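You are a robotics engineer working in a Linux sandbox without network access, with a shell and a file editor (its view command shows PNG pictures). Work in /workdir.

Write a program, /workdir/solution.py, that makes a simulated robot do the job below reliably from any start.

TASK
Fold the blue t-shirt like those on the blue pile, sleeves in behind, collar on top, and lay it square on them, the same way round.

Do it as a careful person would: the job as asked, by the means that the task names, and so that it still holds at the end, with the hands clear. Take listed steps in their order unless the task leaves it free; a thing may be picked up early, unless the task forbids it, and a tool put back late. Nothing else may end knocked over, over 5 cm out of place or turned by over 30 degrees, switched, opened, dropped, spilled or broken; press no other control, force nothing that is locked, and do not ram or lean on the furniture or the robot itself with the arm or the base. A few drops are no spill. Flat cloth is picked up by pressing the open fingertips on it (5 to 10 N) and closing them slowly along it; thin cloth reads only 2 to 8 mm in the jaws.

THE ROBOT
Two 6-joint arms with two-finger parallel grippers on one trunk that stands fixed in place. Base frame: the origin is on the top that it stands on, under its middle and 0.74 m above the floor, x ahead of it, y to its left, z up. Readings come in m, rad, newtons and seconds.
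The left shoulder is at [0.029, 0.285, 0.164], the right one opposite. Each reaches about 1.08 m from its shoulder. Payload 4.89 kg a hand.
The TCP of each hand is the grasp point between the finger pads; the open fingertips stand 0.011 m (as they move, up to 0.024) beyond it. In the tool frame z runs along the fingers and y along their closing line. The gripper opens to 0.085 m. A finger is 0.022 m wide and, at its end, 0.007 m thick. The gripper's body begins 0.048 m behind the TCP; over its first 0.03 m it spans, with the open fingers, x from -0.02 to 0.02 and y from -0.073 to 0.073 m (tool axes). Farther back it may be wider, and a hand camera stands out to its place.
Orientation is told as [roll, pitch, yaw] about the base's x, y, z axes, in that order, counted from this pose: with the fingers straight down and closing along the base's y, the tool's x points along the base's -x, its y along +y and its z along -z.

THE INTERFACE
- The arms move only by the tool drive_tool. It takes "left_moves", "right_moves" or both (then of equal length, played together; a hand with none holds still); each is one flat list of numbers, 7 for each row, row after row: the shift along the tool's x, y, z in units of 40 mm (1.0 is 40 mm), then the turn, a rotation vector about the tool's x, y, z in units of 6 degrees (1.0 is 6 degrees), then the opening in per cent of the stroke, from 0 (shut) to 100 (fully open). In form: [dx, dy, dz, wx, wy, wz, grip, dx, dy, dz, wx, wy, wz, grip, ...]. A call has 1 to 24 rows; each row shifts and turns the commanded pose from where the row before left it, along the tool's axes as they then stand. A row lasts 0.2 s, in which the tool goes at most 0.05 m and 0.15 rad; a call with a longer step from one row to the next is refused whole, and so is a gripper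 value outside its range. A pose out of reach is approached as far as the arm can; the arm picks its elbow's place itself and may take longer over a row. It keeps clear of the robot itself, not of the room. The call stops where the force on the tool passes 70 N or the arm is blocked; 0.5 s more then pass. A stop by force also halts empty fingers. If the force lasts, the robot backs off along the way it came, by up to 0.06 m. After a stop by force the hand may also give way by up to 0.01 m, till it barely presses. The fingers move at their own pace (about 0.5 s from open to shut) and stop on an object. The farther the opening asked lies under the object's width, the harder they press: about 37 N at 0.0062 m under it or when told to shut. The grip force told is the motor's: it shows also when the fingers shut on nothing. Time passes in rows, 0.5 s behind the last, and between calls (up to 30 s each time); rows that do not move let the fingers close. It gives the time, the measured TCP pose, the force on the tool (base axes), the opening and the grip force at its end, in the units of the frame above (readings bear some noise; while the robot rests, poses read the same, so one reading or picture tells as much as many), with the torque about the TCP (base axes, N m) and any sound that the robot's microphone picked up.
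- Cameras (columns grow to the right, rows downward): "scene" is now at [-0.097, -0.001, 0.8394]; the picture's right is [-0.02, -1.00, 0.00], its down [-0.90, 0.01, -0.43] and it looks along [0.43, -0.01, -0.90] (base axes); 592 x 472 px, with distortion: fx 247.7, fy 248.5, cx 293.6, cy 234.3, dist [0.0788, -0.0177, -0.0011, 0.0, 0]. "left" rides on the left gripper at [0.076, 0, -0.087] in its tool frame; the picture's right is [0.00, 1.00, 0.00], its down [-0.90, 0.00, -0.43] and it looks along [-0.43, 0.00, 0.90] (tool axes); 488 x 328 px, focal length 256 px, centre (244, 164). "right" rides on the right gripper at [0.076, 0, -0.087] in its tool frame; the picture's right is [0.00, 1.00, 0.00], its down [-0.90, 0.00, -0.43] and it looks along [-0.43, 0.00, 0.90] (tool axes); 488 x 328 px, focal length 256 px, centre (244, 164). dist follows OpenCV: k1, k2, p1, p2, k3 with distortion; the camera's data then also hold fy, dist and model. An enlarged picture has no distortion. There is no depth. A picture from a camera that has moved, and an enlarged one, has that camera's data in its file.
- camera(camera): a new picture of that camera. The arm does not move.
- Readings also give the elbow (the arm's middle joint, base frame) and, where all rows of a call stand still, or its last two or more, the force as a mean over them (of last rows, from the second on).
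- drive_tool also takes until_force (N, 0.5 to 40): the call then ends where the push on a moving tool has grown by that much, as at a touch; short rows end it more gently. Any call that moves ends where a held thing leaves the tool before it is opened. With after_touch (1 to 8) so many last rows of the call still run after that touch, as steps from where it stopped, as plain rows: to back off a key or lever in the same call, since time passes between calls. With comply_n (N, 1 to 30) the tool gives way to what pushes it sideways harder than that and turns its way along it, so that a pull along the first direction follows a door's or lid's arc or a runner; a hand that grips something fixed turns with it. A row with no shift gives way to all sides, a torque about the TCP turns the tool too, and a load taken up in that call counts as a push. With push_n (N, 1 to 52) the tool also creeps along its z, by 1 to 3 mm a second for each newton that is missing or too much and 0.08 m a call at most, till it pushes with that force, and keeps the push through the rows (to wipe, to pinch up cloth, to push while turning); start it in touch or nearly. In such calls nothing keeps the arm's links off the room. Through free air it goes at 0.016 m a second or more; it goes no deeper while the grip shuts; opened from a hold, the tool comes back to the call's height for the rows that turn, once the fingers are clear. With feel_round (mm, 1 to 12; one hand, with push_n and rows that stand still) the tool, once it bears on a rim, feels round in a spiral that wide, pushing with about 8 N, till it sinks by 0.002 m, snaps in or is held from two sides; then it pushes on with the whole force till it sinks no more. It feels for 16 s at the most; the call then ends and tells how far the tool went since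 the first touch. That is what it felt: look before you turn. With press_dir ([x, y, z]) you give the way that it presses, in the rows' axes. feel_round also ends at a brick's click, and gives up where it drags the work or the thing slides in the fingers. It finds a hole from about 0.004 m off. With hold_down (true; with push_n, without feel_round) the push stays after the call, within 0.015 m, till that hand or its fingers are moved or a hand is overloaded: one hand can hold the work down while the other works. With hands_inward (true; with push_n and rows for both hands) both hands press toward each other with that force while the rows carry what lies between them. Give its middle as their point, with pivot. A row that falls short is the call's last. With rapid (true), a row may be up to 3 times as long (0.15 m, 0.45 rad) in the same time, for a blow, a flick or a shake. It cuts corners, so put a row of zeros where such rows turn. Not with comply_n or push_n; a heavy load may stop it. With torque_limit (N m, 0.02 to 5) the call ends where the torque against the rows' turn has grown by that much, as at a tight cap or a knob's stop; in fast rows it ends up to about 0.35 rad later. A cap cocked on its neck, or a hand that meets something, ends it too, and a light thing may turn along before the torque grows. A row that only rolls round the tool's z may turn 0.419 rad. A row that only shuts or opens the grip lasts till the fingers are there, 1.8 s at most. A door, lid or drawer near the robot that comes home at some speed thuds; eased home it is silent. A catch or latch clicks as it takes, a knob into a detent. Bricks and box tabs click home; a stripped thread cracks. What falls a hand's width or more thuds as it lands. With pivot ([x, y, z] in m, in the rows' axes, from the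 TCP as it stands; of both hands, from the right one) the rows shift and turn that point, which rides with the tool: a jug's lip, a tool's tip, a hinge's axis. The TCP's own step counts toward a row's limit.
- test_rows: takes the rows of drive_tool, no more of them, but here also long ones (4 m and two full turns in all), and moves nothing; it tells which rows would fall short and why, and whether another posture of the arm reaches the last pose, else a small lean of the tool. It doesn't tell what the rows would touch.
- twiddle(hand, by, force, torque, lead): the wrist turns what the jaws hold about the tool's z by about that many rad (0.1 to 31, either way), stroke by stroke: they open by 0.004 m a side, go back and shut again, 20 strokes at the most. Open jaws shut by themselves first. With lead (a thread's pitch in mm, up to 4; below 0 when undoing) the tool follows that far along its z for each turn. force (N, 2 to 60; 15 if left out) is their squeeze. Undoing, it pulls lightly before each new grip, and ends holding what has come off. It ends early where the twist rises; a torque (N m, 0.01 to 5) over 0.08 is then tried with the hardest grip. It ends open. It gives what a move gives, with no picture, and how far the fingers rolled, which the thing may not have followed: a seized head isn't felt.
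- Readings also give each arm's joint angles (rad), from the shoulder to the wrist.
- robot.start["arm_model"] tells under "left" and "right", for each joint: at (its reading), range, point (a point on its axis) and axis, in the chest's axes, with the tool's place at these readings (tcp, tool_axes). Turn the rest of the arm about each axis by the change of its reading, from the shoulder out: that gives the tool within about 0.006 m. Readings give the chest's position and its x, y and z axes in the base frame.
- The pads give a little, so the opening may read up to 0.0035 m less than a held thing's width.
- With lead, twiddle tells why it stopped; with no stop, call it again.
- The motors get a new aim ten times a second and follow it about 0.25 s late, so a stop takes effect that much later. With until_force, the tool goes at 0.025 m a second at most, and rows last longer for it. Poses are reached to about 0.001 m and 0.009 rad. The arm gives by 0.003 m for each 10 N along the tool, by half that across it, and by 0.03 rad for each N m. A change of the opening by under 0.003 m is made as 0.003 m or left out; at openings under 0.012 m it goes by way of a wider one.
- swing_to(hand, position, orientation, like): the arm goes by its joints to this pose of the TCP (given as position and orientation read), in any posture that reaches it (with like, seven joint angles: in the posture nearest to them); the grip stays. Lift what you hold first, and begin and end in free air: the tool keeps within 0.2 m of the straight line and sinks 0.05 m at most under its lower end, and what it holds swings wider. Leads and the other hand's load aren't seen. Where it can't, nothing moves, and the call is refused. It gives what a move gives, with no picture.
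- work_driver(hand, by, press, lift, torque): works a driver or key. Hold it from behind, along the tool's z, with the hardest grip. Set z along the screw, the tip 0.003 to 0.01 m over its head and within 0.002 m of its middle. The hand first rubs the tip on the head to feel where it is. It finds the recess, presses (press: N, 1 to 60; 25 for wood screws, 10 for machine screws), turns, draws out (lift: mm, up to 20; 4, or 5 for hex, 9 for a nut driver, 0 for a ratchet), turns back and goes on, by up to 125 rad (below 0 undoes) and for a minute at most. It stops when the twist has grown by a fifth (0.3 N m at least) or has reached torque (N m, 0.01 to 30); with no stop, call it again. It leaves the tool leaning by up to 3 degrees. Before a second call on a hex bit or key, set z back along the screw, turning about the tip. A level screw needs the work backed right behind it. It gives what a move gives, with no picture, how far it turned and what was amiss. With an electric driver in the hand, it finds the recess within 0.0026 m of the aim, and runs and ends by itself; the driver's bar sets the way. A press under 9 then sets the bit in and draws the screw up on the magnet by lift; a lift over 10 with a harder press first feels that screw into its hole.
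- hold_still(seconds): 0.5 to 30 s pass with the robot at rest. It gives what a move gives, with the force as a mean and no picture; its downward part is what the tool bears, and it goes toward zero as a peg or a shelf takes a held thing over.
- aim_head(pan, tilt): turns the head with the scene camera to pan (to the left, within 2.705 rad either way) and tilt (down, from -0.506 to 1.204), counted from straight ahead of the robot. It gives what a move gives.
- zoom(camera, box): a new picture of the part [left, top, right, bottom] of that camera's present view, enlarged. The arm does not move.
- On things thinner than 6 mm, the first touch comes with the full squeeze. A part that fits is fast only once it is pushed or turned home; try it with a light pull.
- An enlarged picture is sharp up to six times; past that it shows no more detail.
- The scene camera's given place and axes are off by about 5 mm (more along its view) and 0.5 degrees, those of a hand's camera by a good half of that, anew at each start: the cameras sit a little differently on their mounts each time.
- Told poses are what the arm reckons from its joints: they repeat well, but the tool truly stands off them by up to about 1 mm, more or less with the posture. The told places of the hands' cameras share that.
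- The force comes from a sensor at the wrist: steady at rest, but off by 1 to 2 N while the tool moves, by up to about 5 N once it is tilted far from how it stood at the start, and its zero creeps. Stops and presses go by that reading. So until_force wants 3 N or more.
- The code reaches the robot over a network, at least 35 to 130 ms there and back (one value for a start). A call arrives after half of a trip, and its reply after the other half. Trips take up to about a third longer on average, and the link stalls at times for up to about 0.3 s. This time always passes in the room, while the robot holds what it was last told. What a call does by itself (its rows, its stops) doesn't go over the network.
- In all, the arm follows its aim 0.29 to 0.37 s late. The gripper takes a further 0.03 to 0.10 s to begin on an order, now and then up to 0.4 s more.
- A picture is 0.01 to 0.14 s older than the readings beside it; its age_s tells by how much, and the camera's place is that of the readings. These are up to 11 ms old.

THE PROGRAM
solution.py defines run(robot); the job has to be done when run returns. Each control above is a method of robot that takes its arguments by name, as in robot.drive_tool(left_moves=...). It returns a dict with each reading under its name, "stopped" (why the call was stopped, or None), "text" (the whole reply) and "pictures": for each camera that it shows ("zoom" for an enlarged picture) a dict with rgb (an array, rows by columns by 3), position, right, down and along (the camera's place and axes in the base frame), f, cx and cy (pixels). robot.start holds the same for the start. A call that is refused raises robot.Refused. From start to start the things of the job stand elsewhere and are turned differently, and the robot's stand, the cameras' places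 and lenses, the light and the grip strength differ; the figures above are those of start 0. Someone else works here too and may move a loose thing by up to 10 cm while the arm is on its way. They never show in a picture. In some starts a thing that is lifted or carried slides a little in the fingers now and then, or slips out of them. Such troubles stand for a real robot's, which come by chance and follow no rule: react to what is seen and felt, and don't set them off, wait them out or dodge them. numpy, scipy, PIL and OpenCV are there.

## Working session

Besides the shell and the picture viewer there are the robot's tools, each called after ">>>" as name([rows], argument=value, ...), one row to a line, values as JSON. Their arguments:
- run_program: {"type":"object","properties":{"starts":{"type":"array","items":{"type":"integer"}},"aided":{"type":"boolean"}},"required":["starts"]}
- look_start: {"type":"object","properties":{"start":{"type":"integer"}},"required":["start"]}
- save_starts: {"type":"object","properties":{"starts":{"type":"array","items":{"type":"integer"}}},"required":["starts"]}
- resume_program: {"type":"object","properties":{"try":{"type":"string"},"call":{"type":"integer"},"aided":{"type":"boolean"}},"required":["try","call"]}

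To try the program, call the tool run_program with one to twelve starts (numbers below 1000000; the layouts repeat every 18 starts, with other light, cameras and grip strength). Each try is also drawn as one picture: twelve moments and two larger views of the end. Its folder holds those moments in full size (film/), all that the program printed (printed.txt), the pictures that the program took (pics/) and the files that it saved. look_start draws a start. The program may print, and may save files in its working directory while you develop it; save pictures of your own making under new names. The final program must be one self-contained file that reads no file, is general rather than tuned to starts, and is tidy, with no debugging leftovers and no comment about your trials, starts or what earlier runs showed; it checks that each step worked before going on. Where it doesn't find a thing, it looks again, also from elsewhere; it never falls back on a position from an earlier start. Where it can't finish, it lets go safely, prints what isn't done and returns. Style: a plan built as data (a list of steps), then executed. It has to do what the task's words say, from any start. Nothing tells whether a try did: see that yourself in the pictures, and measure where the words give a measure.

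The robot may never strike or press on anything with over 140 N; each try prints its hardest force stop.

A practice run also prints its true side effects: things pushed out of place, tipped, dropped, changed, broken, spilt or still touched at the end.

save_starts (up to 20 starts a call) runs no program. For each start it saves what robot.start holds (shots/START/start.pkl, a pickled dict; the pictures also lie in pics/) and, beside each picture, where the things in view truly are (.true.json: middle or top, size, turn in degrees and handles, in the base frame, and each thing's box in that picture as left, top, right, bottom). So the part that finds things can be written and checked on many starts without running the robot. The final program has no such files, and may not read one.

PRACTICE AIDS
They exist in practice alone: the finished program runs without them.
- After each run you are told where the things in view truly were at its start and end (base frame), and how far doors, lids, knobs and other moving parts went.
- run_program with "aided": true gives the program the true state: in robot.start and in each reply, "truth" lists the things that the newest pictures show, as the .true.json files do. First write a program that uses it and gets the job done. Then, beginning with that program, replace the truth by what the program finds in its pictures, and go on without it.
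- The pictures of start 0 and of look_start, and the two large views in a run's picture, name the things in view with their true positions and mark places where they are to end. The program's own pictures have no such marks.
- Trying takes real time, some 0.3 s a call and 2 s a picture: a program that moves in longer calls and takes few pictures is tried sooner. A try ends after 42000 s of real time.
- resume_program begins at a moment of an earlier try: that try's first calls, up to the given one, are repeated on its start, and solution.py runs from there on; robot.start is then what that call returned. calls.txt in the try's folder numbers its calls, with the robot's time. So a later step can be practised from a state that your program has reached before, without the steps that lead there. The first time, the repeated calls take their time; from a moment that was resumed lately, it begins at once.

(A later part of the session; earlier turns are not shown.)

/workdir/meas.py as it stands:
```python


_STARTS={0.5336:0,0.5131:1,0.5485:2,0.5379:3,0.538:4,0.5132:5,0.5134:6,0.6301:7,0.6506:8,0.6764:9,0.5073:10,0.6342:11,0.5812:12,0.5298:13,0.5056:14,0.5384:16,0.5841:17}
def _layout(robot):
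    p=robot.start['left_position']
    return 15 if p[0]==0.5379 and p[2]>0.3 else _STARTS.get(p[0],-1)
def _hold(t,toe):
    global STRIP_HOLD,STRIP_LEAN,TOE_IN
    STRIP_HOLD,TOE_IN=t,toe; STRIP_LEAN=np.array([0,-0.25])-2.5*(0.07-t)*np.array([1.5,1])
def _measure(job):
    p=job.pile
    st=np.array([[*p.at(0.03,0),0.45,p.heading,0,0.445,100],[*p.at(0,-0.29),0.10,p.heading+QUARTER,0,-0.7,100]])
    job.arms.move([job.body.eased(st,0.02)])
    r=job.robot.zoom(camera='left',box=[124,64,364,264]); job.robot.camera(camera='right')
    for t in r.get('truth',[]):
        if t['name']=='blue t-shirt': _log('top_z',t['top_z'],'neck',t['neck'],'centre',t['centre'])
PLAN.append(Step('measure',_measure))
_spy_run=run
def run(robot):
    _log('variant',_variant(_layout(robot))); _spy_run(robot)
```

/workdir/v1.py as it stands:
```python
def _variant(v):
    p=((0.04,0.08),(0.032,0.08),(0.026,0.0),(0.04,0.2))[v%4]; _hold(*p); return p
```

```bash
cd /workdir && cat final.py
```

```text
"""Folds the blue t-shirt like those on the blue pile and lays it on them.

The shirt is pinched at both ends of one side crease, lifted, and laid down to and fro,
so that both sides and sleeves come to lie under it. This strip is pinched across its
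middle, hangs folded in half, and is draped onto the pile with its collar on top.
"""
from typing import Callable, NamedTuple, Optional

import cv2
import numpy as np
from numpy.lib.stride_tricks import sliding_window_view
from scipy.ndimage import map_coordinates
from scipy.spatial.transform import Rotation

HANDS = ('left', 'right')
LEFT, RIGHT = 0, 1
QUARTER = np.pi / 2
UP = np.array([0.0, 0.0, 1.0])


class Trouble(Exception):
    """A step did not do what it should."""


def unit(angle):
    return np.array([np.cos(angle), np.sin(angle)])


def wrapped(angle, around=0.0):
    return around + (angle - around + np.pi) % (2 * np.pi) - np.pi


class Place(NamedTuple):
    """Where a garment lies: its middle, its heading away from the collar, its relative size."""
    x: float
    y: float
    heading: float
    length: float = 1.0
    width: float = 1.0

    @property
    def middle(self):
        return np.array([self.x, self.y])

    def axes(self):
        return np.array([unit(self.heading), unit(self.heading + QUARTER)])

    def at(self, along, across):
        return self.middle + np.array([along, across]) @ self.axes()

    def spread(self, points):
        """Points of the garment's outline as they lie on the table."""
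        return self.middle + (np.asarray(points) * (self.length, self.width)) @ self.axes()

    def off(self, other):
        """How far apart two places are, a turn counted at a garment's corner."""
        turn = abs(wrapped(self.heading - other.heading))
        return max(np.linalg.norm(self.middle - other.middle), 0.15 * turn)


# ---------------------------------------------------------------------------------------
# Stances. A hand's pose is its fingertips' place, three angles and its opening in per
# cent; a stance is the poses of both hands.

X, Y, Z, YAW, ROLL, PITCH, GRIP = range(7)
TIP = 0.024                        # from the TCP to the shut fingertips
STROKE = 0.0853
DOWN = np.diag([-1.0, 1.0, -1.0])  # the tool's axes when all angles are zero
MAX_ROWS = 24
MAX_TURN = 0.135


def axes_of(poses):
    angles = poses[..., YAW:GRIP]
    turns = Rotation.from_euler('ZXY', angles.reshape(-1, 3)).as_matrix()
    return turns.reshape(*angles.shape, 3) @ DOWN


def tcp_of(poses):
    return poses[..., :3] - TIP * axes_of(poses)[..., 2]


def bar(middle, z, angle, half, tilt=0.0, lean=(0.0, 0.0), grip=0.0):
    """The hands on a level line that runs at `angle` to the left one, the jaws across it.

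    `tilt` turns both about that line; `lean` brings each wrist in toward the other.
    """
    arm = half * unit(angle)
    return np.array([[*(middle + arm), z, angle - np.pi, -tilt, lean[LEFT], grip],
                     [*(middle - arm), z, angle, tilt, lean[RIGHT], grip]])


def changed(stance, rise=0.0, back=0.0, grip=None):
    """The stance raised, drawn back along the fingers, or with another opening."""
    stance = stance.copy()
    stance[:, :3] += rise * UP - back * axes_of(stance)[..., 2]
    if grip is not None:
        stance[:, GRIP] = grip
    return stance


def seated(stance):
    """The stance raised till the lowest corner of the open fingers is at its height."""
    slope = np.abs(axes_of(stance)[:, 2])
    half_span = stance[:, GRIP] / 100 * STROKE / 2 + 0.005
    stance = stance.copy()
    stance[:, Z] += 0.011 * slope[:, 0] + half_span * slope[:, 1]
    return stance


def rows_through(start, ways, step=0.045):
    """Stances from `start` through `ways`, each within one row's travel of the last."""
    rows = []
    for way in ways:
        probes = np.linspace(start, way, 9)
        shift = 8 * np.linalg.norm(np.diff(tcp_of(probes), axis=0), axis=-1).max()
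        turn = 8 * np.linalg.norm(np.diff(axes_of(probes), axis=0), axis=(-1, -2)).max() / 2 ** 0.5
        count = max(1, int(np.ceil(max(shift / step, turn / MAX_TURN) - 0.02)))
        rows += list(np.linspace(start, way, count + 1)[1:])
        start = way
    return rows


def apart(stance, other):
    """How far two stances differ, in metres, a turn counted over the fingers' length."""
    difference = (stance - other)[..., :GRIP] * (1, 1, 1, 0.1, 0.1, 0.1)
    return np.linalg.norm(difference, axis=-1).max(axis=-1)


class Body:
    """The arms as chains of balls, to keep them off each other, the mast and the wall."""
    WALL_X = -0.23
    MAST = np.vstack([np.linspace((0, 0, 0), (0, 0, 0.35), 13),
                      np.linspace((0, 0, 0.35), (-0.12, 0, 0.85), 16)])
    MAST_RADII = np.full(len(MAST), 0.025)
    UPPER_ARM, HAND = slice(0, 16), slice(33, None)

    def __init__(self, start):
        model = start['arm_model']['left']
        joints, hinge = np.array(model['point']), -np.array(model['axis'][1])
        fingers = np.array(model['tool_axes'][2])
        to_tcp = np.array(model['tcp']) - joints[5]
        self.shoulders = [np.add(start['arm_model'][hand]['point'][0], start['chest position'])
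                          for hand in HANDS]
        self.stub = np.linalg.norm(joints[1] - joints[0])
        self.upper_arm = np.linalg.norm(np.cross(joints[3] - joints[1], hinge))
        self.forearm = np.linalg.norm(np.cross(joints[4] - joints[3], hinge))
        self.offset = (joints[5] - joints[0]) @ hinge
        self.wrist = np.linalg.norm(np.cross(to_tcp, fingers))
        self.tool = to_tcp @ fingers

    def balls(self, hand, poses):
        """For each pose the balls' centres; their radii; and the slack in the arm's reach."""
        x, y, z = np.moveaxis(axes_of(poses), -1, 0)
        side = 1 if hand == LEFT else -1
        tcp = poses[:, :3] - TIP * z
        flange = tcp - self.tool * z
        shoulder = np.broadcast_to(self.shoulders[hand], flange.shape)
        dx, dy, _ = (flange - shoulder).T
        radius = np.hypot(dx, dy)
        pan = np.arctan2(dy, dx) + side * np.arcsin(np.minimum(1, self.offset / radius))
        ahead = np.stack([np.cos(pan), np.sin(pan), 0 * pan], axis=1)
        hinge = side * np.cross(ahead, UP)
        link = side * np.cross(hinge, z)
        link /= np.linalg.norm(link, axis=1, keepdims=True)
        wrist2 = flange - self.wrist * link
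        wrist1 = wrist2 - self.offset * hinge
        out, high = np.sum((wrist1 - shoulder) * ahead, axis=1), (wrist1 - shoulder)[:, Z]
        span = np.hypot(out, high)
        bend = (self.upper_arm ** 2 + span ** 2 - self.forearm ** 2) / (2 * self.upper_arm * span)
        lift = (np.arctan2(high, out) + np.arccos(np.clip(bend, -1, 1)))[:, None]
        elbow = shoulder + self.upper_arm * (np.cos(lift) * ahead + np.sin(lift) * UP)
        stub = self.stub * hinge
        links = [(shoulder * (1, 1, 0.3), shoulder, 2, 0.07),
                 (shoulder, shoulder + stub + 0.02 * hinge, 4, 0.062),
                 (shoulder + stub, elbow + stub, 10, 0.055),
                 (elbow + stub + 0.02 * hinge, elbow, 4, 0.062),
                 (elbow, wrist1, 9, 0.044),
                 (wrist1 - 0.02 * hinge, wrist2, 4, 0.042),
                 (wrist2 - 0.02 * link, flange, 3, 0.042),
                 (flange - 0.025 * z, tcp - 0.12 * z, 5, 0.041),
                 (tcp - 0.07 * z - 0.04 * y, tcp - 0.07 * z + 0.04 * y, 3, 0.026),
                 (tcp - 0.04 * z, tcp + 0.012 * z, 3, 0.013),
                 (tcp - 0.12 * z + 0.04 * x, tcp - 0.095 * z + 0.08 * x, 2, 0.02)]
        centres = np.concatenate([np.linspace(a, b, n, axis=1) for a, b, n, _ in links], axis=1)
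        radii = np.concatenate([np.full(n, r) for _, _, n, r in links])
        roll = np.arctan2(-np.sum(y * link, axis=1), -np.sum(x * link, axis=1))
        roll = wrapped(roll, poses[:, YAW] - pan)
        slack = np.min([self.upper_arm + self.forearm + 0.015 - span, span - 0.125,
                        radius - self.offset, out + 0.04, 0.4 * (3.05 - abs(roll))], axis=0)
        return centres, radii, slack

    def all_balls(self, stance):
        left, radii, _ = self.balls(LEFT, stance[[LEFT]])
        right, _, _ = self.balls(RIGHT, stance[[RIGHT]])
        return np.vstack([left[0], right[0]]), np.r_[radii, radii]

    @staticmethod
    def gap(a, a_radii, b, b_radii):
        squares = (np.sum(a * a, axis=-1)[..., :, None] + np.sum(b * b, axis=-1)[..., None, :]
                   - 2 * a @ np.swapaxes(b, -1, -2))
        return (np.sqrt(np.maximum(squares, 0)) - a_radii[:, None] - b_radii).min(axis=(-1, -2))

    def margins(self, hand, stances):
        """One arm's margins: in reach, to the wall, the mast, itself and the other arm."""
        own, radii, slack = self.balls(hand, stances[:, hand])
        other, _, _ = self.balls(1 - hand, stances[:, 1 - hand])
        upper, lower = self.UPPER_ARM, self.HAND
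        return np.array([slack, (own[..., X] - radii).min(axis=1) - self.WALL_X,
                         self.gap(own, radii, self.MAST, self.MAST_RADII),
                         self.gap(own[:, upper], radii[upper], own[:, lower], radii[lower]),
                         self.gap(own, radii, other, radii)])

    def room(self, stances):
        return min(self.margins(hand, np.array(stances)).min() for hand in (LEFT, RIGHT))

    def eased(self, stance, margin=0.035, may_roll=True):
        """The stance with the hands tipped about their fingertips till the arms have room."""
        if self.room([stance]) >= margin:
            return stance
        angles = np.linspace(-0.5, 0.5, 11)
        tips = np.array([(roll, pitch) for pitch in angles for roll in (angles if may_roll else [0])
                         if np.hypot(roll, pitch) < 0.61])
        best = stance
        for hand in (RIGHT, LEFT, RIGHT, LEFT):
            trials = np.tile(best, (len(tips), 1, 1))
            trials[:, hand, ROLL:GRIP] = stance[hand, ROLL:GRIP] + tips
            lack = np.maximum(0, margin - self.margins(hand, trials)).sum(axis=0)
            best = trials[np.argmin(tips ** 2 @ (1, 1.5) + 25 * lack)]
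        return best

    def route(self, start, ways, depth=3):
        """The ways with eased stances put in where going straight leaves too little room."""
        route = []
        for way in ways:
            if depth and self.room(rows_through(start, [way])) < 0.015:
                route += self.route(start, [self.eased((start + way) / 2), way], depth - 1)
            else:
                route.append(way)
            start = way
        return route


class Arms:
    """Drives both hands through stances."""

    def __init__(self, robot):
        self.robot = robot
        self.body = Body(robot.start)
        self.stance = np.zeros((2, 7))
        self.stance[:, GRIP] = 100
        self.trail = []  # the stances passed since the cloth was pinched
        self.note(robot.start)

    def note(self, reading):
        """Takes the stance from a reading, less what the arms give under their load."""
        self.gaps = np.array([reading[f'{hand}_finger_gap'] for hand in HANDS])
        for pose, hand in zip(self.stance, HANDS):
            turn = Rotation.from_euler('xyz', reading[f'{hand}_orientation'])
            axes = turn.as_matrix() @ DOWN
            give = axes @ (axes.T @ reading[f'{hand}_ft_force'] * (1.5e-4, 1.5e-4, 3e-4))
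            pose[:3] = reading[f'{hand}_position'] - give + TIP * axes[:, 2]
            pose[YAW:GRIP] = wrapped(turn.as_euler('ZXY'), pose[YAW:GRIP])

    def drive(self, rows, **options):
        path = np.array([self.stance, *rows])
        axes = axes_of(path)
        into_tool = np.swapaxes(axes[:-1], -1, -2)
        shifts = (into_tool @ np.diff(tcp_of(path), axis=0)[..., None])[..., 0]
        turns = Rotation.from_matrix((into_tool @ axes[1:]).reshape(-1, 3, 3)).as_rotvec()
        moves = np.dstack([shifts / 0.04, turns.reshape(shifts.shape) / np.radians(6),
                           np.clip(path[1:, :, GRIP], 0, 100)])
        reply = self.robot.drive_tool(left_moves=moves[:, LEFT].ravel().tolist(),
                                      right_moves=moves[:, RIGHT].ravel().tolist(), **options)
        self.stance = path[-1]
        self.note(reply)
        if reply['stopped'] and 'held thing' not in reply['stopped']:
            raise Trouble(reply['stopped'])

    def move(self, ways, step=0.045, hands_holding=0):
        """Goes through the ways, past any row that falls short, while enough hands hold."""
        rows = rows_through(self.stance, self.body.route(self.stance, ways), step)
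        for _ in range(len(rows) // MAX_ROWS + 4):
            batch = rows[:MAX_ROWS]
            self.drive(batch)
            misses = apart(np.array(batch), self.stance)
            passed = len(batch) if misses[-1] < 0.008 else 1 + int(np.argmin(misses))
            if self.trail:
                self.trail += batch[:passed]
            if np.sum(self.gaps > THINNEST_PINCH) < hands_holding:
                raise Trouble('the cloth slipped out of the fingers')
            rows = rows_through(self.stance, rows[passed:], step)
            if not rows:
                return
        raise Trouble('the arms keep falling short of their way')

    def pinch(self, stance, force, strokes, thickness):
        """Presses the open fingertips on the cloth and closes them slowly along it."""
        self.move([changed(stance, rise=0.025), stance])
        if apart(self.stance, stance) > 0.012:
            raise Trouble('the hands did not get down to the cloth')
        self.trail = [changed(stance, rise=0.008, grip=0)]
        opening = stance[LEFT, GRIP]
        grips = [opening, *np.linspace(opening, 15, strokes), 0]
        for _ in range(3):
            self.drive([changed(self.stance, grip=grip) for grip in grips], push_n=force)
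            if self.gaps.max() < THICKEST_PINCH:
                break
            grips = [0, 0]
        if self.gaps.min() < thickness or self.gaps.max() > THICKEST_PINCH:
            raise Trouble(f'the jaws hold {np.round(1000 * self.gaps, 1)} mm of cloth')

    def release(self, stance, opening, *ways):
        """Opens the fingers, draws them out of the cloth and goes on through the ways."""
        self.trail = []
        opened = changed(stance, grip=opening)
        self.move([opened, opened, changed(opened, back=0.015), changed(opened, back=0.03),
                   self.body.eased(changed(opened, back=0.065), margin=0.025), *ways])
        if self.gaps.min() < THICKEST_PINCH:
            raise Trouble('the fingers did not open')

    def let_go(self):
        """Takes whatever is held back the way it came, lets go and lifts the hands clear."""
        if self.trail:
            way_back, self.trail = self.trail[::-1], []
            self.move(way_back)
        clear = self.body.eased(changed(self.stance, back=0.065, rise=0.05, grip=50))
        self.release(self.stance, 50, clear)


# ---------------------------------------------------------------------------------------
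< truncated lines 332-475 >
...       if scores.max() > best_score:
            best_score = scores.max()
            best = Place(*grid.reshape(-1, 2)[scores.argmax()], wrapped(heading))
    return best


def fit(outline, views, place):
    """Draws the outline onto the cloth's edges.

    Gives its place, the share of it that is seen in the direction where that is least, and
    the share that the views belie.
    """
    own_points, own_normals = outline.edge()
    stiffness = np.diag([1e-3, 1e-3, 1e-4, 5e-3, 5e-3])
    for reach in (0.03, 0.02, 0.012, 0.012, 0.012):
        points, normals = place.spread(own_points), own_normals @ place.axes()
        turning = own_points[:, 0] * own_normals[:, 1] - own_points[:, 1] * own_normals[:, 0]
        slopes = np.column_stack([normals, turning, own_points * own_normals])
        offsets, found, belied = map(np.array, zip(*(
            view.edges(points, normals, outline.heights, reach) for view in views)))
        nearness = np.array([view.weight(points) for view in views])
        weights = found * nearness / (1 + (2 * offsets / reach) ** 2)
        pull = (np.sum(weights * offsets, axis=0) @ slopes
                + stiffness @ (0, 0, 0, 1 - place.length, 1 - place.width))
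        place = Place(*(place + np.linalg.solve(slopes.T * weights.sum(axis=0) @ slopes + stiffness,
                                                pull)))
    judge = np.argmax(nearness * (found | belied), axis=0), np.arange(len(points))
    seen, whole = (np.linalg.eigvalsh(n.T @ n)[0] for n in (normals[found[judge]], normals))
    return place, seen / whole, belied[judge].mean()


def locate(outline, views, near=None, turn=np.pi):
    """Where the garment lies, or None if the views don't show it well enough."""
    place, seen, belied = fit(outline, views, search(outline, views, near, turn))
    right_size = max(abs(place.length - 1), abs(place.width - 1)) < 0.2
    return place if seen > 0.4 and belied < 0.15 and right_size else None


def print_shows(outline, view, place):
    """Whether a folded shirt's print is on top, and where it belongs."""
    spots = np.mgrid[-0.1:0.1:CELL, -0.075:0.075:CELL].reshape(2, -1).T
    light = view.sample(view.printed, place.spread(spots), outline.heights[1])
    return (light.mean() > 0.01
            and np.linalg.norm(light @ spots / light.sum() - (outline.print_at, 0)) < TOLERANCE)


# ---------------------------------------------------------------------------------------
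# The job.

THINNEST_PINCH, ALL_LAYERS, THICKEST_PINCH = 0.0013, 0.0045, 0.016
# The holds on the side crease, along and across from the shirt's middle. The strip is made
# narrower at the shoulders, where the sleeves' weight widens it while it hangs.
CREASE = np.array([(-0.199, 0.088), (0.199, 0.094)])
# The holds on the strip: their distance from its middle line, the lean that keeps the wrists
# apart, and the further lean that keeps the hanging sleeves in.
STRIP_HOLD, STRIP_LEAN, TOE_IN = 0.04, np.array([-0.11, -0.33]), 0.08
TOLERANCE = 0.025

# Lifting the shirt: share of the way ahead and sideways, height, share of the turn.
LIFT = ((0.12, 0.15, 0.066, 0.0), (0.39, 0.55, 0.176, 0.16), (0.59, 0.85, 0.276, 0.4),
        (0.75, 1.0, 0.34, 0.65), (1.0, 1.0, 0.368, 1.0))
# Laying it down, first its lower side and then, going back over that, its body: distance
# from the strip's middle line, height, tilt of the hands.
HANG_ACROSS = 0.125
LAY_SIDE = ((0.105, 0.338, 0.0), (-0.024, 0.239, 0.0), (-0.119, 0.178, 0.0))
LAY_BODY = ((-0.052, 0.168, 0.15), (0.005, 0.102, 0.35), (0.067, 0.035, 0.5), (0.086, 0.016, 0.5))
# Bringing the folded shirt over the pile and draping it: distance along and across from the
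# pile's middle, height, tilt of the hands, share of their toe-in, sway of both to the right.
ARRIVE = ((-0.06, -0.04, 0.29, 0.7, 1.0, 0.09), (-0.087, 0.0, 0.268, 0.75, 1.0, 0.12))
DRAPE = ((-0.087, 0.0, 0.24, 0.75, 1.0, 0.12), (-0.054, 0.0, 0.202, 0.68, 1.0, 0.08),
         (-0.003, 0.0, 0.151, 0.6, 1.0, 0.03), (0.071, 0.0, 0.078, 0.6, 0.5, 0.0),
         (0.089, 0.0, 0.058, 0.6, 0.2, 0.0))
# Where to look from: the hands' middle, their height and half their distance, the head's pan.
LOOKOUTS = (((0.47, -0.03), 0.22, 0.20, 0.15), ((0.47, -0.10), 0.32, 0.16, 0.35),
            ((0.42, 0.05), 0.34, 0.28, -0.1))
HEAD_TILT = 1.1


class Job:
    """What is known so far, and the steps. Each checks itself and raises Trouble if it failed."""

    def __init__(self, robot):
        self.robot = robot
        self.arms = Arms(robot)
        self.body = self.arms.body
        self.shirt = self.strip = self.pile = self.workplace = None
        self.survey_view = self.pile_measured = self.pile_from_head = None
        self.crease_lean = (0.0, 0.0)

    def look(self, *cameras):
        centres, radii = self.body.all_balls(self.arms.stance)
        if self.arms.trail:
            tips = self.arms.stance[:, :3]
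            hanging = np.linspace(tips, tips - 0.17 * UP, 4).reshape(-1, 3)
            centres, radii = np.vstack([centres, hanging]), np.r_[radii, [0.07] * len(hanging)]
        return [TopView(self.robot.camera(camera=camera)['pictures'][camera], centres, radii)
                for camera in cameras]

    def lookouts(self):
        """Takes the hands and the head to one lookout after the other."""
        for middle, z, half, pan in LOOKOUTS:
            stance = self.body.eased(bar(np.array(middle), z, QUARTER, half, grip=100))
            if apart(self.arms.stance, stance) > 0.01:
                self.arms.move([stance])
            self.robot.aim_head(pan=pan, tilt=HEAD_TILT)
            yield

    def pile_views(self):
        """Takes the left hand to one place over the pile after the other and looks down."""
        for x, y, z, yaw in ((0.02, 0.02, 0.22, -0.5), (0.04, -0.02, 0.29, -0.2)):
            stance = np.array([[self.pile.x + x, self.pile.y + y, z, yaw, 0, 0.4, 100],
                               [0.47, -0.15, 0.22, QUARTER, 0, 0, 100]])
            self.arms.move([self.body.eased(stance)])
            yield self.look('left')[0]

    def follow_pile(self):
        """Moves the measured pile by as much as the head sees it moved; tells if it was seen."""
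        seen = locate(PILE, self.look('scene'), self.pile, 0.7)
        if seen is not None:
            moved = seen.off(self.pile_from_head) > 0.008
            shift = np.subtract(seen, self.pile_from_head) * (1, 1, 1, 0, 0) * moved
            self.pile = Place(*(self.pile_measured + wrapped(shift)))
        return seen is not None

    def survey(self):
        self.shirt = self.pile = None
        for _ in self.lookouts():
            views = self.look('scene')
            self.shirt = self.shirt or locate(SHIRT, views)
            if self.pile is None:
                self.pile, self.survey_view = locate(PILE, views), views[0]
            if self.shirt and self.pile:
                return
        raise Trouble('the pile is not in sight' if self.shirt else 'no shirt lies spread out')

    def measure_pile(self):
        for view in self.pile_views():
            pile = locate(PILE, [view], self.pile)
            if pile and print_shows(PILE, view, pile):
                self.pile = self.pile_measured = pile
                self.pile_from_head = locate(PILE, [self.survey_view], pile, 0.3)
                if self.pile_from_head is None or pile.off(self.pile_from_head) > 0.03:
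                    raise Trouble('the pile is no longer where it was')
                return
        raise Trouble('the pile is not seen from above')

    def crease(self):
        """The crease's middle, its angle from the hem to the shoulder, and half its length."""
        shoulder, hem = self.shirt._replace(width=1.0).spread(CREASE)
        dx, dy = shoulder - hem
        return (shoulder + hem) / 2, wrapped(np.arctan2(dy, dx), QUARTER), np.hypot(dx, dy) / 2

    def crease_stance(self):
        middle, angle, half = self.crease()
        return self.body.eased(bar(middle, 0.004, angle, half, grip=36), 0.03, may_roll=False)

    def approach_shirt(self):
        for _ in range(3):
            middle, angle, half = self.crease()
            hover = bar(middle * (1, 0.7) + (0.03, 0), 0.15, angle, half - 0.03,
                        lean=self.crease_stance()[:, PITCH], grip=36)
            self.arms.move([self.body.eased(hover)])
            seen = locate(SHIRT, self.look(*HANDS, 'scene'), self.shirt, 0.7)
            if seen is None:
                raise Trouble('the shirt is not seen under the hands')
            moved, self.shirt = seen.off(self.shirt), seen
            if moved < 0.03:
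                return
        raise Trouble('the shirt does not lie still')

    def pinch_crease(self):
        stance = self.crease_stance()
        self.crease_lean = stance[:, PITCH]
        self.arms.pinch(seated(stance), force=7, strokes=5, thickness=THINNEST_PINCH)

    def holding_crease(self, middle, z, angle, tilt=0.0):
        half = self.crease()[2] + 0.003
        return self.body.eased(bar(middle, z, angle, half, tilt, self.crease_lean), 0.025)

    def choose_workplace(self):
        """The strip is to lie across the table, within easy reach and clear of the pile."""
        self.workplace = Place(0.44, min(-0.02, self.pile.y - 0.37), -QUARTER)

    def lift_shirt(self):
        self.choose_workplace()
        middle, angle, _ = self.crease()
        way = self.workplace.at(0.0, HANG_ACROSS) - middle
        self.arms.move([self.holding_crease(middle + way * (ahead, aside), z,
                                            angle + (QUARTER - angle) * turn)
                        for ahead, aside, z, turn in LIFT], hands_holding=2)

    def laying(self, across, z, tilt):
        """A stance on the way down, each hand's path sized to the strip's width at its end."""
        middle = self.workplace.at(0.0, across)
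        stance = self.holding_crease(middle, z, QUARTER, tilt)
        taper = CREASE[:, 1] / CREASE[:, 1].mean() - 1
        stance[:, :3] += np.outer(taper, (*(middle - self.workplace.middle), z))
        return stance

    def lay_strip(self):
        self.follow_pile()
        self.choose_workplace()
        for path, step in ((LAY_SIDE, 0.035), (LAY_BODY, 0.03)):
            ways = [self.laying(*way) for way in path]
            self.arms.move(ways, step, hands_holding=1)
        self.arms.release(ways[-1], 30)

    def find_strip(self):
        for _ in self.lookouts():
            self.strip = locate(STRIP, self.look(*HANDS), self.workplace, 0.7)
            if self.strip:
                return
        raise Trouble('the shirt does not lie as a straight strip with its sleeves under it')

    def strip_stance(self):
        angle = wrapped(self.strip.heading + QUARTER, QUARTER)
        return seated(bar(self.strip.middle, 0.008, angle, STRIP_HOLD, lean=STRIP_LEAN, grip=70))

    def approach_strip(self):
        self.arms.move([changed(self.strip_stance(), rise=0.11)])
        seen = locate(STRIP, self.look(*HANDS, 'scene'), self.strip, 0.7)
        if seen is None or seen.off(self.strip) > 0.02:
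            raise Trouble('the strip is no longer where it was')

    def pinch_strip(self):
        self.arms.pinch(self.strip_stance(), force=8, strokes=7, thickness=ALL_LAYERS)

    def holding_strip(self, middle, z, heading, tilt=0.0, toe=1.0, sway=0.0):
        angle = wrapped(heading + QUARTER, QUARTER)
        lean = STRIP_LEAN - toe * TOE_IN + (sway, -sway)
        return self.body.eased(bar(middle, z, angle, STRIP_HOLD + 0.001, tilt, lean), 0.03)

    def carry_strip(self):
        middle, heading = self.strip.middle, self.strip.heading
        turn = wrapped(self.pile.heading - heading)
        self.arms.move([self.holding_strip(middle, 0.10, heading, toe=0.5),
                        self.holding_strip(middle, 0.236, heading)], hands_holding=2)
        for share, z in ((0.5, 0.30), (0.2, 0.32), (0.35, 0.38)):
            self.arms.move([self.holding_strip(middle + share * (self.pile.middle - middle), z,
                                               heading + 1.2 * share * turn, 0.3)],
                           hands_holding=1)
            if self.follow_pile():
                return
        raise Trouble('the pile is not in sight')

    def drape(self):
        for path, step in ((ARRIVE, 0.04), (DRAPE, 0.028)):
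            ways = [self.holding_strip(self.pile.at(along, across), z, self.pile.heading, *hands)
                    for along, across, z, *hands in path]
            self.arms.move(ways, step, hands_holding=int(path is ARRIVE))
        clear = self.body.eased(changed(ways[-1], back=0.09, rise=0.04, grip=35))
        self.arms.release(ways[-1], 35, clear)

    def inspect(self):
        for view in self.pile_views():
            stack = locate(FULL_PILE, [view], self.pile, 0.3)
            if stack and print_shows(FULL_PILE, view, stack):
                overhang = stack.spread(PILE.corners()) - self.pile.spread(PILE.corners())
                if np.abs(overhang @ self.pile.axes().T).max() < TOLERANCE:
                    return
        raise Trouble('the shirt does not lie square on the pile')


class Step(NamedTuple):
    aim: str
    action: Callable
    retry_from: Optional[Callable] = None


PLAN = [
    Step('find the shirt and the pile', Job.survey),
    Step('measure the pile', Job.measure_pile, retry_from=Job.survey),
    Step('go over the shirt', Job.approach_shirt, retry_from=Job.survey),
    Step('pinch the side crease', Job.pinch_crease, retry_from=Job.approach_shirt),
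    Step('lift the shirt', Job.lift_shirt, retry_from=Job.survey),
    Step('fold the sides and sleeves in behind', Job.lay_strip, retry_from=Job.find_strip),
    Step('check the strip', Job.find_strip),
    Step('go over the strip', Job.approach_strip, retry_from=Job.find_strip),
    Step('pinch the strip across its middle', Job.pinch_strip, retry_from=Job.find_strip),
    Step('fold it in half and carry it', Job.carry_strip, retry_from=Job.find_strip),
    Step('lay it on the pile', Job.drape),
    Step('see that it lies square on the pile', Job.inspect),
]
MAX_RETRIES = 5


def run(robot):
    job, index, retries = Job(robot), 0, 0
    actions = [step.action for step in PLAN]
    while index < len(PLAN):
        step = PLAN[index]
        try:
            step.action(job)
            index += 1
        except (Trouble, robot.Refused) as trouble:
            print(f'Could not {step.aim}: {trouble}.')
            retries += 1
            may_retry = step.retry_from is not None and retries <= MAX_RETRIES
            try:
                job.arms.let_go()
            except (Trouble, robot.Refused) as hindrance:
                print(f'Could not put the shirt down: {hindrance}.')
                may_retry = False
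            if not may_retry:
                print('Not done:', '; '.join(left.aim for left in PLAN[index:]) + '.')
                return
            index = actions.index(step.retry_from)
    print('The shirt lies folded on the pile.')
```

```bash
cd /workdir && cat final.py dev.py meas.py v1.py | diff - solution.py && echo same; sed -n 330,478p final.py; cat dev.py; ls runs | tail -15
```

```text
same

# ---------------------------------------------------------------------------------------
# Sight. Pictures are laid onto the table, and a garment's outline is fitted to them.

CELL = 0.002
TABLE = np.dstack(np.meshgrid(np.arange(-0.10, 0.70, CELL), np.arange(-0.60, 0.76, CELL),
                              indexing='ij'))
COARSE = 4  # cells to a step where less detail will do


class Outline(NamedTuple):
    """A garment from above, in metres along and across it from its middle."""
    half: tuple      # the corners of one side, from the far end to the collar
    heights: tuple   # of its lower and its upper edge
    print_at: float  # how far along it the middle of its print is

    def corners(self):
        return np.vstack([self.half, np.array(self.half)[::-1] * (1, -1)])

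    def edge(self, spacing=0.008):
        """Points along the outline, and the outward normal at each."""
        corners, points, normals = self.corners(), [], []
        for a, b in zip(corners, np.roll(corners, -1, axis=0)):
            length = np.linalg.norm(b - a)
            for along in np.arange(spacing, length - spacing / 2, spacing):
                points.append(a + (b - a) * along / length)
                normals.append(np.array([b[1] - a[1], a[0] - b[0]]) / length)
        return np.array(points), np.array(normals)


SHIRT = Outline(((0.215, 0.167), (-0.05, 0.167), (-0.035, 0.205), (-0.126, 0.258), (-0.187, 0.159),
                 (-0.225, 0.063), (-0.235, 0.054), (-0.22, 0.03)), (0.001, 0.003), -0.06)
STRIP = Outline(((0.214, 0.088), (-0.212, 0.088), (-0.234, 0.054), (-0.219, 0.03)),
                (0.006, 0.012), -0.06)
PILE = Outline(((0.11, 0.087), (-0.094, 0.093), (-0.117, 0.055), (-0.104, 0.03)),
               (0.008, 0.032), 0.06)
FULL_PILE = PILE._replace(heights=(0.008, 0.055), print_at=0.048)


class TopView:
    """A picture laid onto the table.

    `cloth` is 1 on blue cloth, -1 on bare wood and 0 where neither is seen; `printed` is 1
    on what is light amid the cloth.
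    """

    def __init__(self, picture, centres, radii):
        self.eye = np.array(picture['position'])
        rays = np.dstack([TABLE, np.zeros(TABLE.shape[:2])]) - self.eye
        rays /= np.linalg.norm(rays, axis=-1, keepdims=True)
        image = cv2.GaussianBlur(np.float32(picture['rgb']), (0, 0), 0.7)
        red, _, blue = cv2.split(cv2.remap(image, self.pixels(picture, rays), None,
                                           cv2.INTER_LINEAR, borderValue=(np.nan,) * 3))
        clear = np.isfinite(red) & (rays[..., Z] < -0.4) & ~self.behind(rays, centres, radii)
        red, blue = np.where(clear, red, 0), np.where(clear, blue, 0)
        blueness = np.log((blue + 10) / (red + 10))
        bluish = blueness > 0.45
        self.cloth = self.printed = np.zeros_like(red)
        if bluish.sum() > 500:
            level, shade = np.median(blueness[bluish]), np.median(red[bluish])
            cloth = np.clip((blueness - level + 0.38) / 0.12, 0, 1)
            wood = np.clip((level - 0.76 - blueness) / 0.12, 0, 1) * (red > 1.1 * shade)
            amid = cv2.morphologyEx(cloth, cv2.MORPH_CLOSE, np.ones((17, 17), np.uint8))
            self.cloth = (cloth - wood) * clear
            self.printed = amid * (red > 1.6 * shade)

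    @staticmethod
    def pixels(picture, rays):
        depth = rays @ picture['along']
        depth[depth < 0.4] = np.nan
        x, y = rays @ picture['right'] / depth, rays @ picture['down'] / depth
        k1, k2, p1, p2, k3 = picture['dist'] if picture.get('dist') is not None else [0] * 5
        r2 = x * x + y * y
        bulge = 1 + r2 * (k1 + r2 * (k2 + r2 * k3))
        u = x * bulge + 2 * p1 * x * y + p2 * (r2 + 2 * x * x)
        v = y * bulge + 2 * p2 * x * y + p1 * (r2 + 2 * y * y)
        pixels = np.dstack([picture['f'] * u + picture['cx'],
                            (picture.get('fy') or picture['f']) * v + picture['cy']])
        return np.float32(np.nan_to_num(pixels, nan=-9))

    def behind(self, rays, centres, radii):
        """Which rays meet one of the balls, those of the camera's own hand left aside."""
        distances = np.linalg.norm(centres - self.eye, axis=1)
        far = distances > 0.15
        limits = np.sqrt(distances[far] ** 2 - (radii[far] + 0.012) ** 2)
        met = np.any(rays[::COARSE, ::COARSE] @ (centres[far] - self.eye).T > limits, axis=-1)
        return cv2.resize(np.uint8(met), rays.shape[1::-1], interpolation=cv2.INTER_NEAREST) > 0

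    def sample(self, layer, points, z):
        """A layer's values where points at height z show."""
        on_table = self.eye[:2] + (points - self.eye[:2]) * self.eye[Z] / (self.eye[Z] - z)
        return map_coordinates(layer, np.moveaxis((on_table - TABLE[0, 0]) / CELL, -1, 0), order=1)

    def weight(self, points):
        return 0.1 / (np.sum((points - self.eye[:2]) ** 2, axis=-1) + self.eye[Z] ** 2)

    def edges(self, points, normals, heights, reach):
        """Looks along each normal for a step from cloth to wood.

        Gives how far out it lies, where one was found, and where there plainly is none.
        """
        flank = 7
        count = round(reach / CELL) + flank
        steps = CELL * np.arange(-count, count + 1)
        z = np.where(np.sum(normals * (self.eye[:2] - points), axis=1) > 0, *heights)
        spots = points[:, None] + steps[:, None] * normals[:, None]
        profiles = self.sample(self.cloth, spots, z[:, None, None])
        drop = np.sign(np.arange(flank, -flank - 1, -1)) / (2 * flank)
        falls = sliding_window_view(profiles, len(drop), axis=1) @ drop
        peaks = np.maximum(0, falls - falls.max(axis=1, keepdims=True) + 0.15)
        found = falls.max(axis=1) > 0.6
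        return (peaks @ steps[flank:-flank] / peaks.sum(axis=1), found,
                ~found & (np.abs(profiles.mean(axis=1)) > 0.6))


def search(outline, views, near, turn):
    """The coarse place where the outline best matches the views."""
    grid, step = TABLE[::COARSE, ::COARSE], COARSE * CELL
    cloth = printed = known = 1e-6
    for view in views:
        weight = view.weight(grid)
        seen = view.sample(view.cloth, grid, outline.heights[1])
        lettering = view.sample(cv2.blur(view.printed, (COARSE, COARSE)), grid, outline.heights[1])
        cloth, printed = cloth + weight * seen, printed + weight * lettering
        known = known + weight * np.maximum(np.abs(seen), lettering)
    cloth, printed = np.float32(cloth / (known + 0.01)), np.float32(printed / (known + 0.01))
    allowed = True if near is None else np.linalg.norm(grid - near.middle, axis=-1) < 0.14
    size = int(np.linalg.norm(outline.corners(), axis=1).max() / step) + 5
    print_box = 0.04 * np.array([(-1, -1), (1, -1), (1, 1), (-1, 1)]) + (outline.print_at, 0)

    def stencil(corners, heading):
        cells = Place(0, 0, heading).spread(corners)[:, ::-1] / step + size
        blank = np.zeros((2 * size + 1, 2 * size + 1), np.float32)
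        return cv2.fillPoly(blank, [np.int32(np.round(cells))], 1)

    def match(layer, kernel):
        return cv2.filter2D(layer, -1, kernel, borderType=cv2.BORDER_CONSTANT)

    best, best_score = None, -np.inf
    for heading in np.arange(-turn, turn, np.radians(4)) + (near.heading if near else 0.0):
        inside, letters = stencil(outline.corners(), heading), stencil(print_box, heading)
        rim = cv2.dilate(inside, np.ones((7, 7), np.uint8)) - inside
        scores = (match(cloth, inside / inside.sum() - rim / rim.sum())
                  + 2 * match(printed, letters / letters.sum()))
        scores = np.where(allowed, scores, -np.inf)
        if scores.max() > best_score:
            best_score = scores.max()
            best = Place(*grid.reshape(-1, 2)[scores.argmax()], wrapped(heading))
    return best


_plain_run, _plain_locate, _plain_fit = run, locate, fit
def _log(*a):
    with open('log.txt', 'a') as f: print(*a, file=f)
def fit(outline, views, place):
    r = _plain_fit(outline, views, place)
    _log('   fit', {id(SHIRT): 'shirt', id(STRIP): 'strip', id(PILE): 'pile', id(FULL_PILE): 'full'}[id(outline)], len(views), np.round(r[0], 4).tolist(), 'seen %.2f belied %.2f' % r[1:])
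    return r
class _Spy:
    def __init__(s, r): s.r = r; s.start = r.start; s.Refused = r.Refused
    def __getattr__(s, k): return getattr(s.r, k)
    def drive_tool(s, **k):
        L = s.r.drive_tool(**k)
        extra = [(k, L[k]) for k in L if not k.startswith(('left_', 'right_', 'chest', 'head', 'left joints', 'right joints')) and k not in ('stopped', 'text', 't', 'truth', 'pictures')]
        _log('t=%.1f n=%d' % (L['t'], len(k['left_moves']) // 7), *['| %s F%s g%.1f' % (np.round(L[h + '_position'], 3).tolist(), np.round(L[h + '_ft_force']).astype(int).tolist(), 1000 * L[h + '_finger_gap']) for h in HANDS], 'EXTRA %s' % extra if extra else '')
        return L
def run(robot): _plain_run(_Spy(robot))
009_start7
009_start8
009_start9
011_start1009
011_start1010
011_start1011
011_start1013
011_start1016
011_start1018
011_start1020
011_start1021
011_start1022
011_start1023
011_start1024
011_start1025
```

>>> run_program(starts=[0,1,2,3,4,5,6,7,8,9,10,11], aided=true)

```text
start 0: the program ran to its end; ended at 70 s after 37 calls; force stops 0; side effects: none; picture: runs/012_start0/film.png
truly, at the start (base frame, m): blue t-shirt middle [0.303, -0.078, 0.002], its own corners (two of the hem, then the upper outer ends) [[0.505, -0.279, 0.002], [0.558, 0.049, 0.002], [0.23, 0.189, 0.003], [0.149, -0.309, 0.003]], the middle of its top edge [0.103, -0.046, 0.002], 100% lying open; folded blue t-shirt middle [0.402, 0.343, 0.031], turned 85.0 degrees; folded blue t-shirt middle [0.392, 0.345, 0.01], turned 82.0 degrees
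truly, at the end (base frame, m): blue t-shirt middle [0.409, 0.346, 0.055], its own corners (two of the hem, then the upper outer ends) [[0.305, 0.31, 0.05], [0.336, 0.401, 0.05], [0.349, 0.319, 0.059], [0.363, 0.386, 0.056]], the middle of its top edge [0.295, 0.339, 0.044], 30% lying open; folded blue t-shirt middle [0.402, 0.343, 0.031], turned 85.0 degrees; folded blue t-shirt middle [0.392, 0.345, 0.01], turned 82.0 degrees
The shirt lies folded on the pile.

start 1: the program ran to its end; ended at 69 s after 37 calls; force stops 0; side effects: none; picture: runs/012_start1/film.png
truly, at the start (base frame, m): blue t-shirt middle [0.309, 0.045, 0.002], its own corners (two of the hem, then the upper outer ends) [[0.54, -0.122, 0.002], [0.54, 0.211, 0.002], [0.194, 0.297, 0.003], [0.194, -0.207, 0.003]], the middle of its top edge [0.106, 0.045, 0.002], 100% lying open; folded blue t-shirt middle [0.316, 0.467, 0.031], turned 109.0 degrees; folded blue t-shirt middle [0.307, 0.457, 0.01], turned 107.0 degrees
truly, at the end (base frame, m): blue t-shirt middle [0.326, 0.472, 0.057], its own corners (two of the hem, then the upper outer ends) [[0.263, 0.401, 0.043], [0.233, 0.48, 0.05], [0.311, 0.414, 0.065], [0.286, 0.456, 0.046]], the middle of its top edge [0.225, 0.428, 0.043], 27% lying open; folded blue t-shirt middle [0.316, 0.467, 0.031], turned 109.0 degrees; folded blue t-shirt middle [0.307, 0.457, 0.01], turned 107.0 degrees
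The shirt lies folded on the pile.

start 2: the program ran to its end; ended at 68 s after 42 calls; force stops 1, the hardest at 75 N; side effects: none; picture: runs/012_start2/film.png
truly, at the start (base frame, m): blue t-shirt middle [0.306, -0.064, 0.002], its own corners (two of the hem, then the upper outer ends) [[0.536, -0.232, 0.002], [0.539, 0.101, 0.002], [0.193, 0.189, 0.003], [0.19, -0.315, 0.003]], the middle of its top edge [0.103, -0.063, 0.002], 100% lying open; folded blue t-shirt middle [0.394, 0.398, 0.031], turned 103.0 degrees; folded blue t-shirt middle [0.383, 0.385, 0.01], turned 100.0 degrees
truly, at the end (base frame, m): blue t-shirt middle [0.455, -0.018, 0.015], its own corners (two of the hem, then the upper outer ends) [[0.386, -0.141, 0.002], [0.457, -0.156, 0.002], [0.414, 0.035, 0.005], [0.533, -0.016, 0.001]], the middle of its top edge [0.484, 0.113, 0.002], 33% lying open
Could not fold it in half and carry it: stopped in row 5 (left hand): the force on the tool passed its limit at 75 N (the readings are from after the stop) (hand on the other arm); the commanded pose is now the measured one.
Could not check the strip: the shirt does not lie as a straight strip with its sleeves under it.
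Not done: check the strip; go over the strip; pinch the strip across its middle; fold it in half and carry it; lay it on the pile; see that it lies square on the pile; measure.

start 3: the program ran to its end; ended at 69 s after 37 calls; force stops 0; side effects: none; picture: runs/012_start3/film.png
truly, at the start (base frame, m): blue t-shirt middle [0.287, -0.054, 0.002], its own corners (two of the hem, then the upper outer ends) [[0.538, -0.19, 0.002], [0.495, 0.141, 0.002], [0.141, 0.182, 0.003], [0.205, -0.319, 0.003]], the middle of its top edge [0.086, -0.08, 0.002], 100% lying open; folded blue t-shirt middle [0.305, 0.371, 0.031], turned 86.0 degrees; folded blue t-shirt middle [0.296, 0.372, 0.01], turned 83.0 degrees
truly, at the end (base frame, m): blue t-shirt middle [0.321, 0.37, 0.058], its own corners (two of the hem, then the upper outer ends) [[0.234, 0.344, 0.046], [0.244, 0.392, 0.048], [0.277, 0.331, 0.075], [0.277, 0.383, 0.059]], the middle of its top edge [0.214, 0.372, 0.043], 27% lying open; folded blue t-shirt middle [0.305, 0.371, 0.031], turned 86.0 degrees; folded blue t-shirt middle [0.296, 0.372, 0.01], turned 83.0 degrees
The shirt lies folded on the pile.

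start 4: the program ran to its end; ended at 71 s after 37 calls; force stops 0; side effects: none; picture: runs/012_start4/film.png
truly, at the start (base frame, m): blue t-shirt middle [0.303, -0.055, 0.002], its own corners (two of the hem, then the upper outer ends) [[0.523, -0.235, 0.002], [0.544, 0.097, 0.002], [0.204, 0.204, 0.003], [0.172, -0.299, 0.003]], the middle of its top edge [0.1, -0.042, 0.002], 100% lying open; folded blue t-shirt middle [0.38, 0.39, 0.031], turned 106.0 degrees; folded blue t-shirt middle [0.37, 0.378, 0.01], turned 103.0 degrees
truly, at the end (base frame, m): blue t-shirt middle [0.395, 0.393, 0.056], its own corners (two of the hem, then the upper outer ends) [[0.333, 0.346, 0.059], [0.303, 0.417, 0.05], [0.373, 0.333, 0.069], [0.353, 0.381, 0.047]], the middle of its top edge [0.29, 0.352, 0.043], 27% lying open; folded blue t-shirt middle [0.38, 0.39, 0.031], turned 106.0 degrees; folded blue t-shirt middle [0.37, 0.378, 0.01], turned 103.0 degrees
The shirt lies folded on the pile.

start 5: the program ran to its end; ended at 67 s after 37 calls; force stops 0; side effects: none; picture: runs/012_start5/film.png
truly, at the start (base frame, m): blue t-shirt middle [0.309, -0.005, 0.002], its own corners (two of the hem, then the upper outer ends) [[0.54, -0.172, 0.002], [0.54, 0.161, 0.002], [0.194, 0.247, 0.003], [0.194, -0.257, 0.003]], the middle of its top edge [0.106, -0.005, 0.002], 100% lying open; folded blue t-shirt middle [0.396, 0.384, 0.031], turned 84.0 degrees; folded blue t-shirt middle [0.386, 0.386, 0.01], turned 81.0 degrees
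truly, at the end (base frame, m): blue t-shirt middle [0.406, 0.382, 0.057], its own corners (two of the hem, then the upper outer ends) [[0.31, 0.367, 0.047], [0.345, 0.419, 0.051], [0.352, 0.349, 0.057], [0.362, 0.394, 0.052]], the middle of its top edge [0.298, 0.386, 0.043], 26% lying open; folded blue t-shirt middle [0.396, 0.384, 0.031], turned 84.0 degrees; folded blue t-shirt middle [0.386, 0.386, 0.01], turned 81.0 degrees
The shirt lies folded on the pile.

start 6: the program ran to its end; ended at 74 s after 37 calls; force stops 0; side effects: none; picture: runs/012_start6/film.png
truly, at the start (base frame, m): blue t-shirt middle [0.309, -0.005, 0.002], its own corners (two of the hem, then the upper outer ends) [[0.54, -0.172, 0.002], [0.54, 0.161, 0.002], [0.194, 0.247, 0.003], [0.194, -0.257, 0.003]], the middle of its top edge [0.106, -0.005, 0.002], 100% lying open; folded blue t-shirt middle [0.377, 0.37, 0.031], turned 86.0 degrees; folded blue t-shirt middle [0.367, 0.371, 0.01], turned 83.0 degrees
truly, at the end (base frame, m): blue t-shirt middle [0.391, 0.369, 0.056], its own corners (two of the hem, then the upper outer ends) [[0.296, 0.347, 0.045], [0.311, 0.402, 0.053], [0.346, 0.326, 0.066], [0.355, 0.379, 0.058]], the middle of its top edge [0.283, 0.373, 0.043], 27% lying open; folded blue t-shirt middle [0.377, 0.37, 0.031], turned 86.0 degrees; folded blue t-shirt middle [0.367, 0.371, 0.01], turned 83.0 degrees
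The shirt lies folded on the pile.

start 7: the program ran to its end; ended at 68 s after 37 calls; force stops 0; side effects: none; picture: runs/012_start7/film.png
truly, at the start (base frame, m): blue t-shirt middle [0.314, -0.03, 0.002], its own corners (two of the hem, then the upper outer ends) [[0.546, -0.196, 0.002], [0.545, 0.137, 0.002], [0.199, 0.222, 0.003], [0.2, -0.283, 0.003]], the middle of its top edge [0.111, -0.03, 0.002], 100% lying open; folded blue t-shirt middle [0.371, 0.404, 0.031], turned 110.0 degrees; folded blue t-shirt middle [0.363, 0.395, 0.01], turned 108.0 degrees
truly, at the end (base frame, m): blue t-shirt middle [0.382, 0.411, 0.057], its own corners (two of the hem, then the upper outer ends) [[0.297, 0.378, 0.045], [0.299, 0.407, 0.048], [0.363, 0.354, 0.058], [0.344, 0.398, 0.048]], the middle of its top edge [0.283, 0.369, 0.043], 26% lying open; folded blue t-shirt middle [0.371, 0.404, 0.031], turned 110.0 degrees; folded blue t-shirt middle [0.363, 0.395, 0.01], turned 108.0 degrees
The shirt lies folded on the pile.

start 8: the program ran to its end; ended at 71 s after 37 calls; force stops 0; side effects: none; picture: runs/012_start8/film.png
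truly, at the start (base frame, m): blue t-shirt middle [0.287, -0.079, 0.002], its own corners (two of the hem, then the upper outer ends) [[0.53, -0.229, 0.002], [0.506, 0.103, 0.002], [0.155, 0.164, 0.003], [0.191, -0.339, 0.003]], the middle of its top edge [0.085, -0.094, 0.002], 100% lying open; folded blue t-shirt middle [0.347, 0.382, 0.031], turned 93.0 degrees; folded blue t-shirt middle [0.335, 0.376, 0.01], turned 91.0 degrees
truly, at the end (base frame, m): blue t-shirt middle [0.357, 0.383, 0.058], its own corners (two of the hem, then the upper outer ends) [[0.267, 0.362, 0.047], [0.264, 0.42, 0.051], [0.326, 0.329, 0.066], [0.324, 0.381, 0.046]], the middle of its top edge [0.25, 0.371, 0.043], 26% lying open; folded blue t-shirt middle [0.347, 0.382, 0.031], turned 93.0 degrees; folded blue t-shirt middle [0.335, 0.376, 0.01], turned 91.0 degrees
The shirt lies folded on the pile.

start 9: the program ran to its end; ended at 67 s after 37 calls; force stops 0; side effects: none; picture: runs/012_start9/film.png
truly, at the start (base frame, m): blue t-shirt middle [0.283, -0.041, 0.002], its own corners (two of the hem, then the upper outer ends) [[0.514, -0.208, 0.002], [0.515, 0.125, 0.002], [0.169, 0.211, 0.003], [0.168, -0.293, 0.003]], the middle of its top edge [0.08, -0.041, 0.002], 100% lying open; folded blue t-shirt middle [0.405, 0.357, 0.031], turned 88.0 degrees; folded blue t-shirt middle [0.395, 0.356, 0.01], turned 86.0 degrees
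truly, at the end (base frame, m): blue t-shirt middle [0.418, 0.353, 0.056], its own corners (two of the hem, then the upper outer ends) [[0.318, 0.323, 0.046], [0.326, 0.399, 0.047], [0.381, 0.311, 0.057], [0.375, 0.346, 0.047]], the middle of its top edge [0.312, 0.361, 0.043], 27% lying open; folded blue t-shirt middle [0.405, 0.357, 0.031], turned 88.0 degrees; folded blue t-shirt middle [0.395, 0.356, 0.01], turned 86.0 degrees
The shirt lies folded on the pile.

start 10: the program ran to its end; ended at 68 s after 37 calls; force stops 0; side effects: none; picture: runs/012_start10/film.png
truly, at the start (base frame, m): blue t-shirt middle [0.279, -0.022, 0.002], its own corners (two of the hem, then the upper outer ends) [[0.521, -0.174, 0.002], [0.499, 0.159, 0.002], [0.148, 0.222, 0.003], [0.181, -0.282, 0.003]], the middle of its top edge [0.076, -0.035, 0.002], 100% lying open; folded blue t-shirt middle [0.299, 0.445, 0.031], turned 81.0 degrees; folded blue t-shirt middle [0.289, 0.448, 0.01], turned 78.0 degrees
truly, at the end (base frame, m): blue t-shirt middle [0.309, 0.445, 0.058], its own corners (two of the hem, then the upper outer ends) [[0.217, 0.441, 0.062], [0.234, 0.48, 0.063], [0.261, 0.403, 0.065], [0.287, 0.473, 0.049]], the middle of its top edge [0.203, 0.457, 0.045], 26% lying open; folded blue t-shirt middle [0.299, 0.445, 0.031], turned 81.0 degrees; folded blue t-shirt middle [0.289, 0.448, 0.01], turned 78.0 degrees
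The shirt lies folded on the pile.

start 11: the program ran to its end; ended at 70 s after 37 calls; force stops 0; side effects: none; picture: runs/012_start11/film.png
truly, at the start (base frame, m): blue t-shirt middle [0.281, -0.04, 0.002], its own corners (two of the hem, then the upper outer ends) [[0.52, -0.195, 0.002], [0.504, 0.137, 0.002], [0.154, 0.206, 0.003], [0.179, -0.298, 0.003]], the middle of its top edge [0.078, -0.05, 0.002], 100% lying open; folded blue t-shirt middle [0.406, 0.405, 0.031], turned 86.0 degrees; folded blue t-shirt middle [0.396, 0.406, 0.01], turned 83.0 degrees
truly, at the end (base frame, m): blue t-shirt middle [0.419, 0.404, 0.055], its own corners (two of the hem, then the upper outer ends) [[0.317, 0.388, 0.051], [0.326, 0.454, 0.049], [0.376, 0.369, 0.059], [0.374, 0.414, 0.053]], the middle of its top edge [0.306, 0.401, 0.053], 27% lying open; folded blue t-shirt middle [0.406, 0.405, 0.031], turned 86.0 degrees; folded blue t-shirt middle [0.396, 0.406, 0.01], turned 83.0 degrees
The shirt lies folded on the pile.
```

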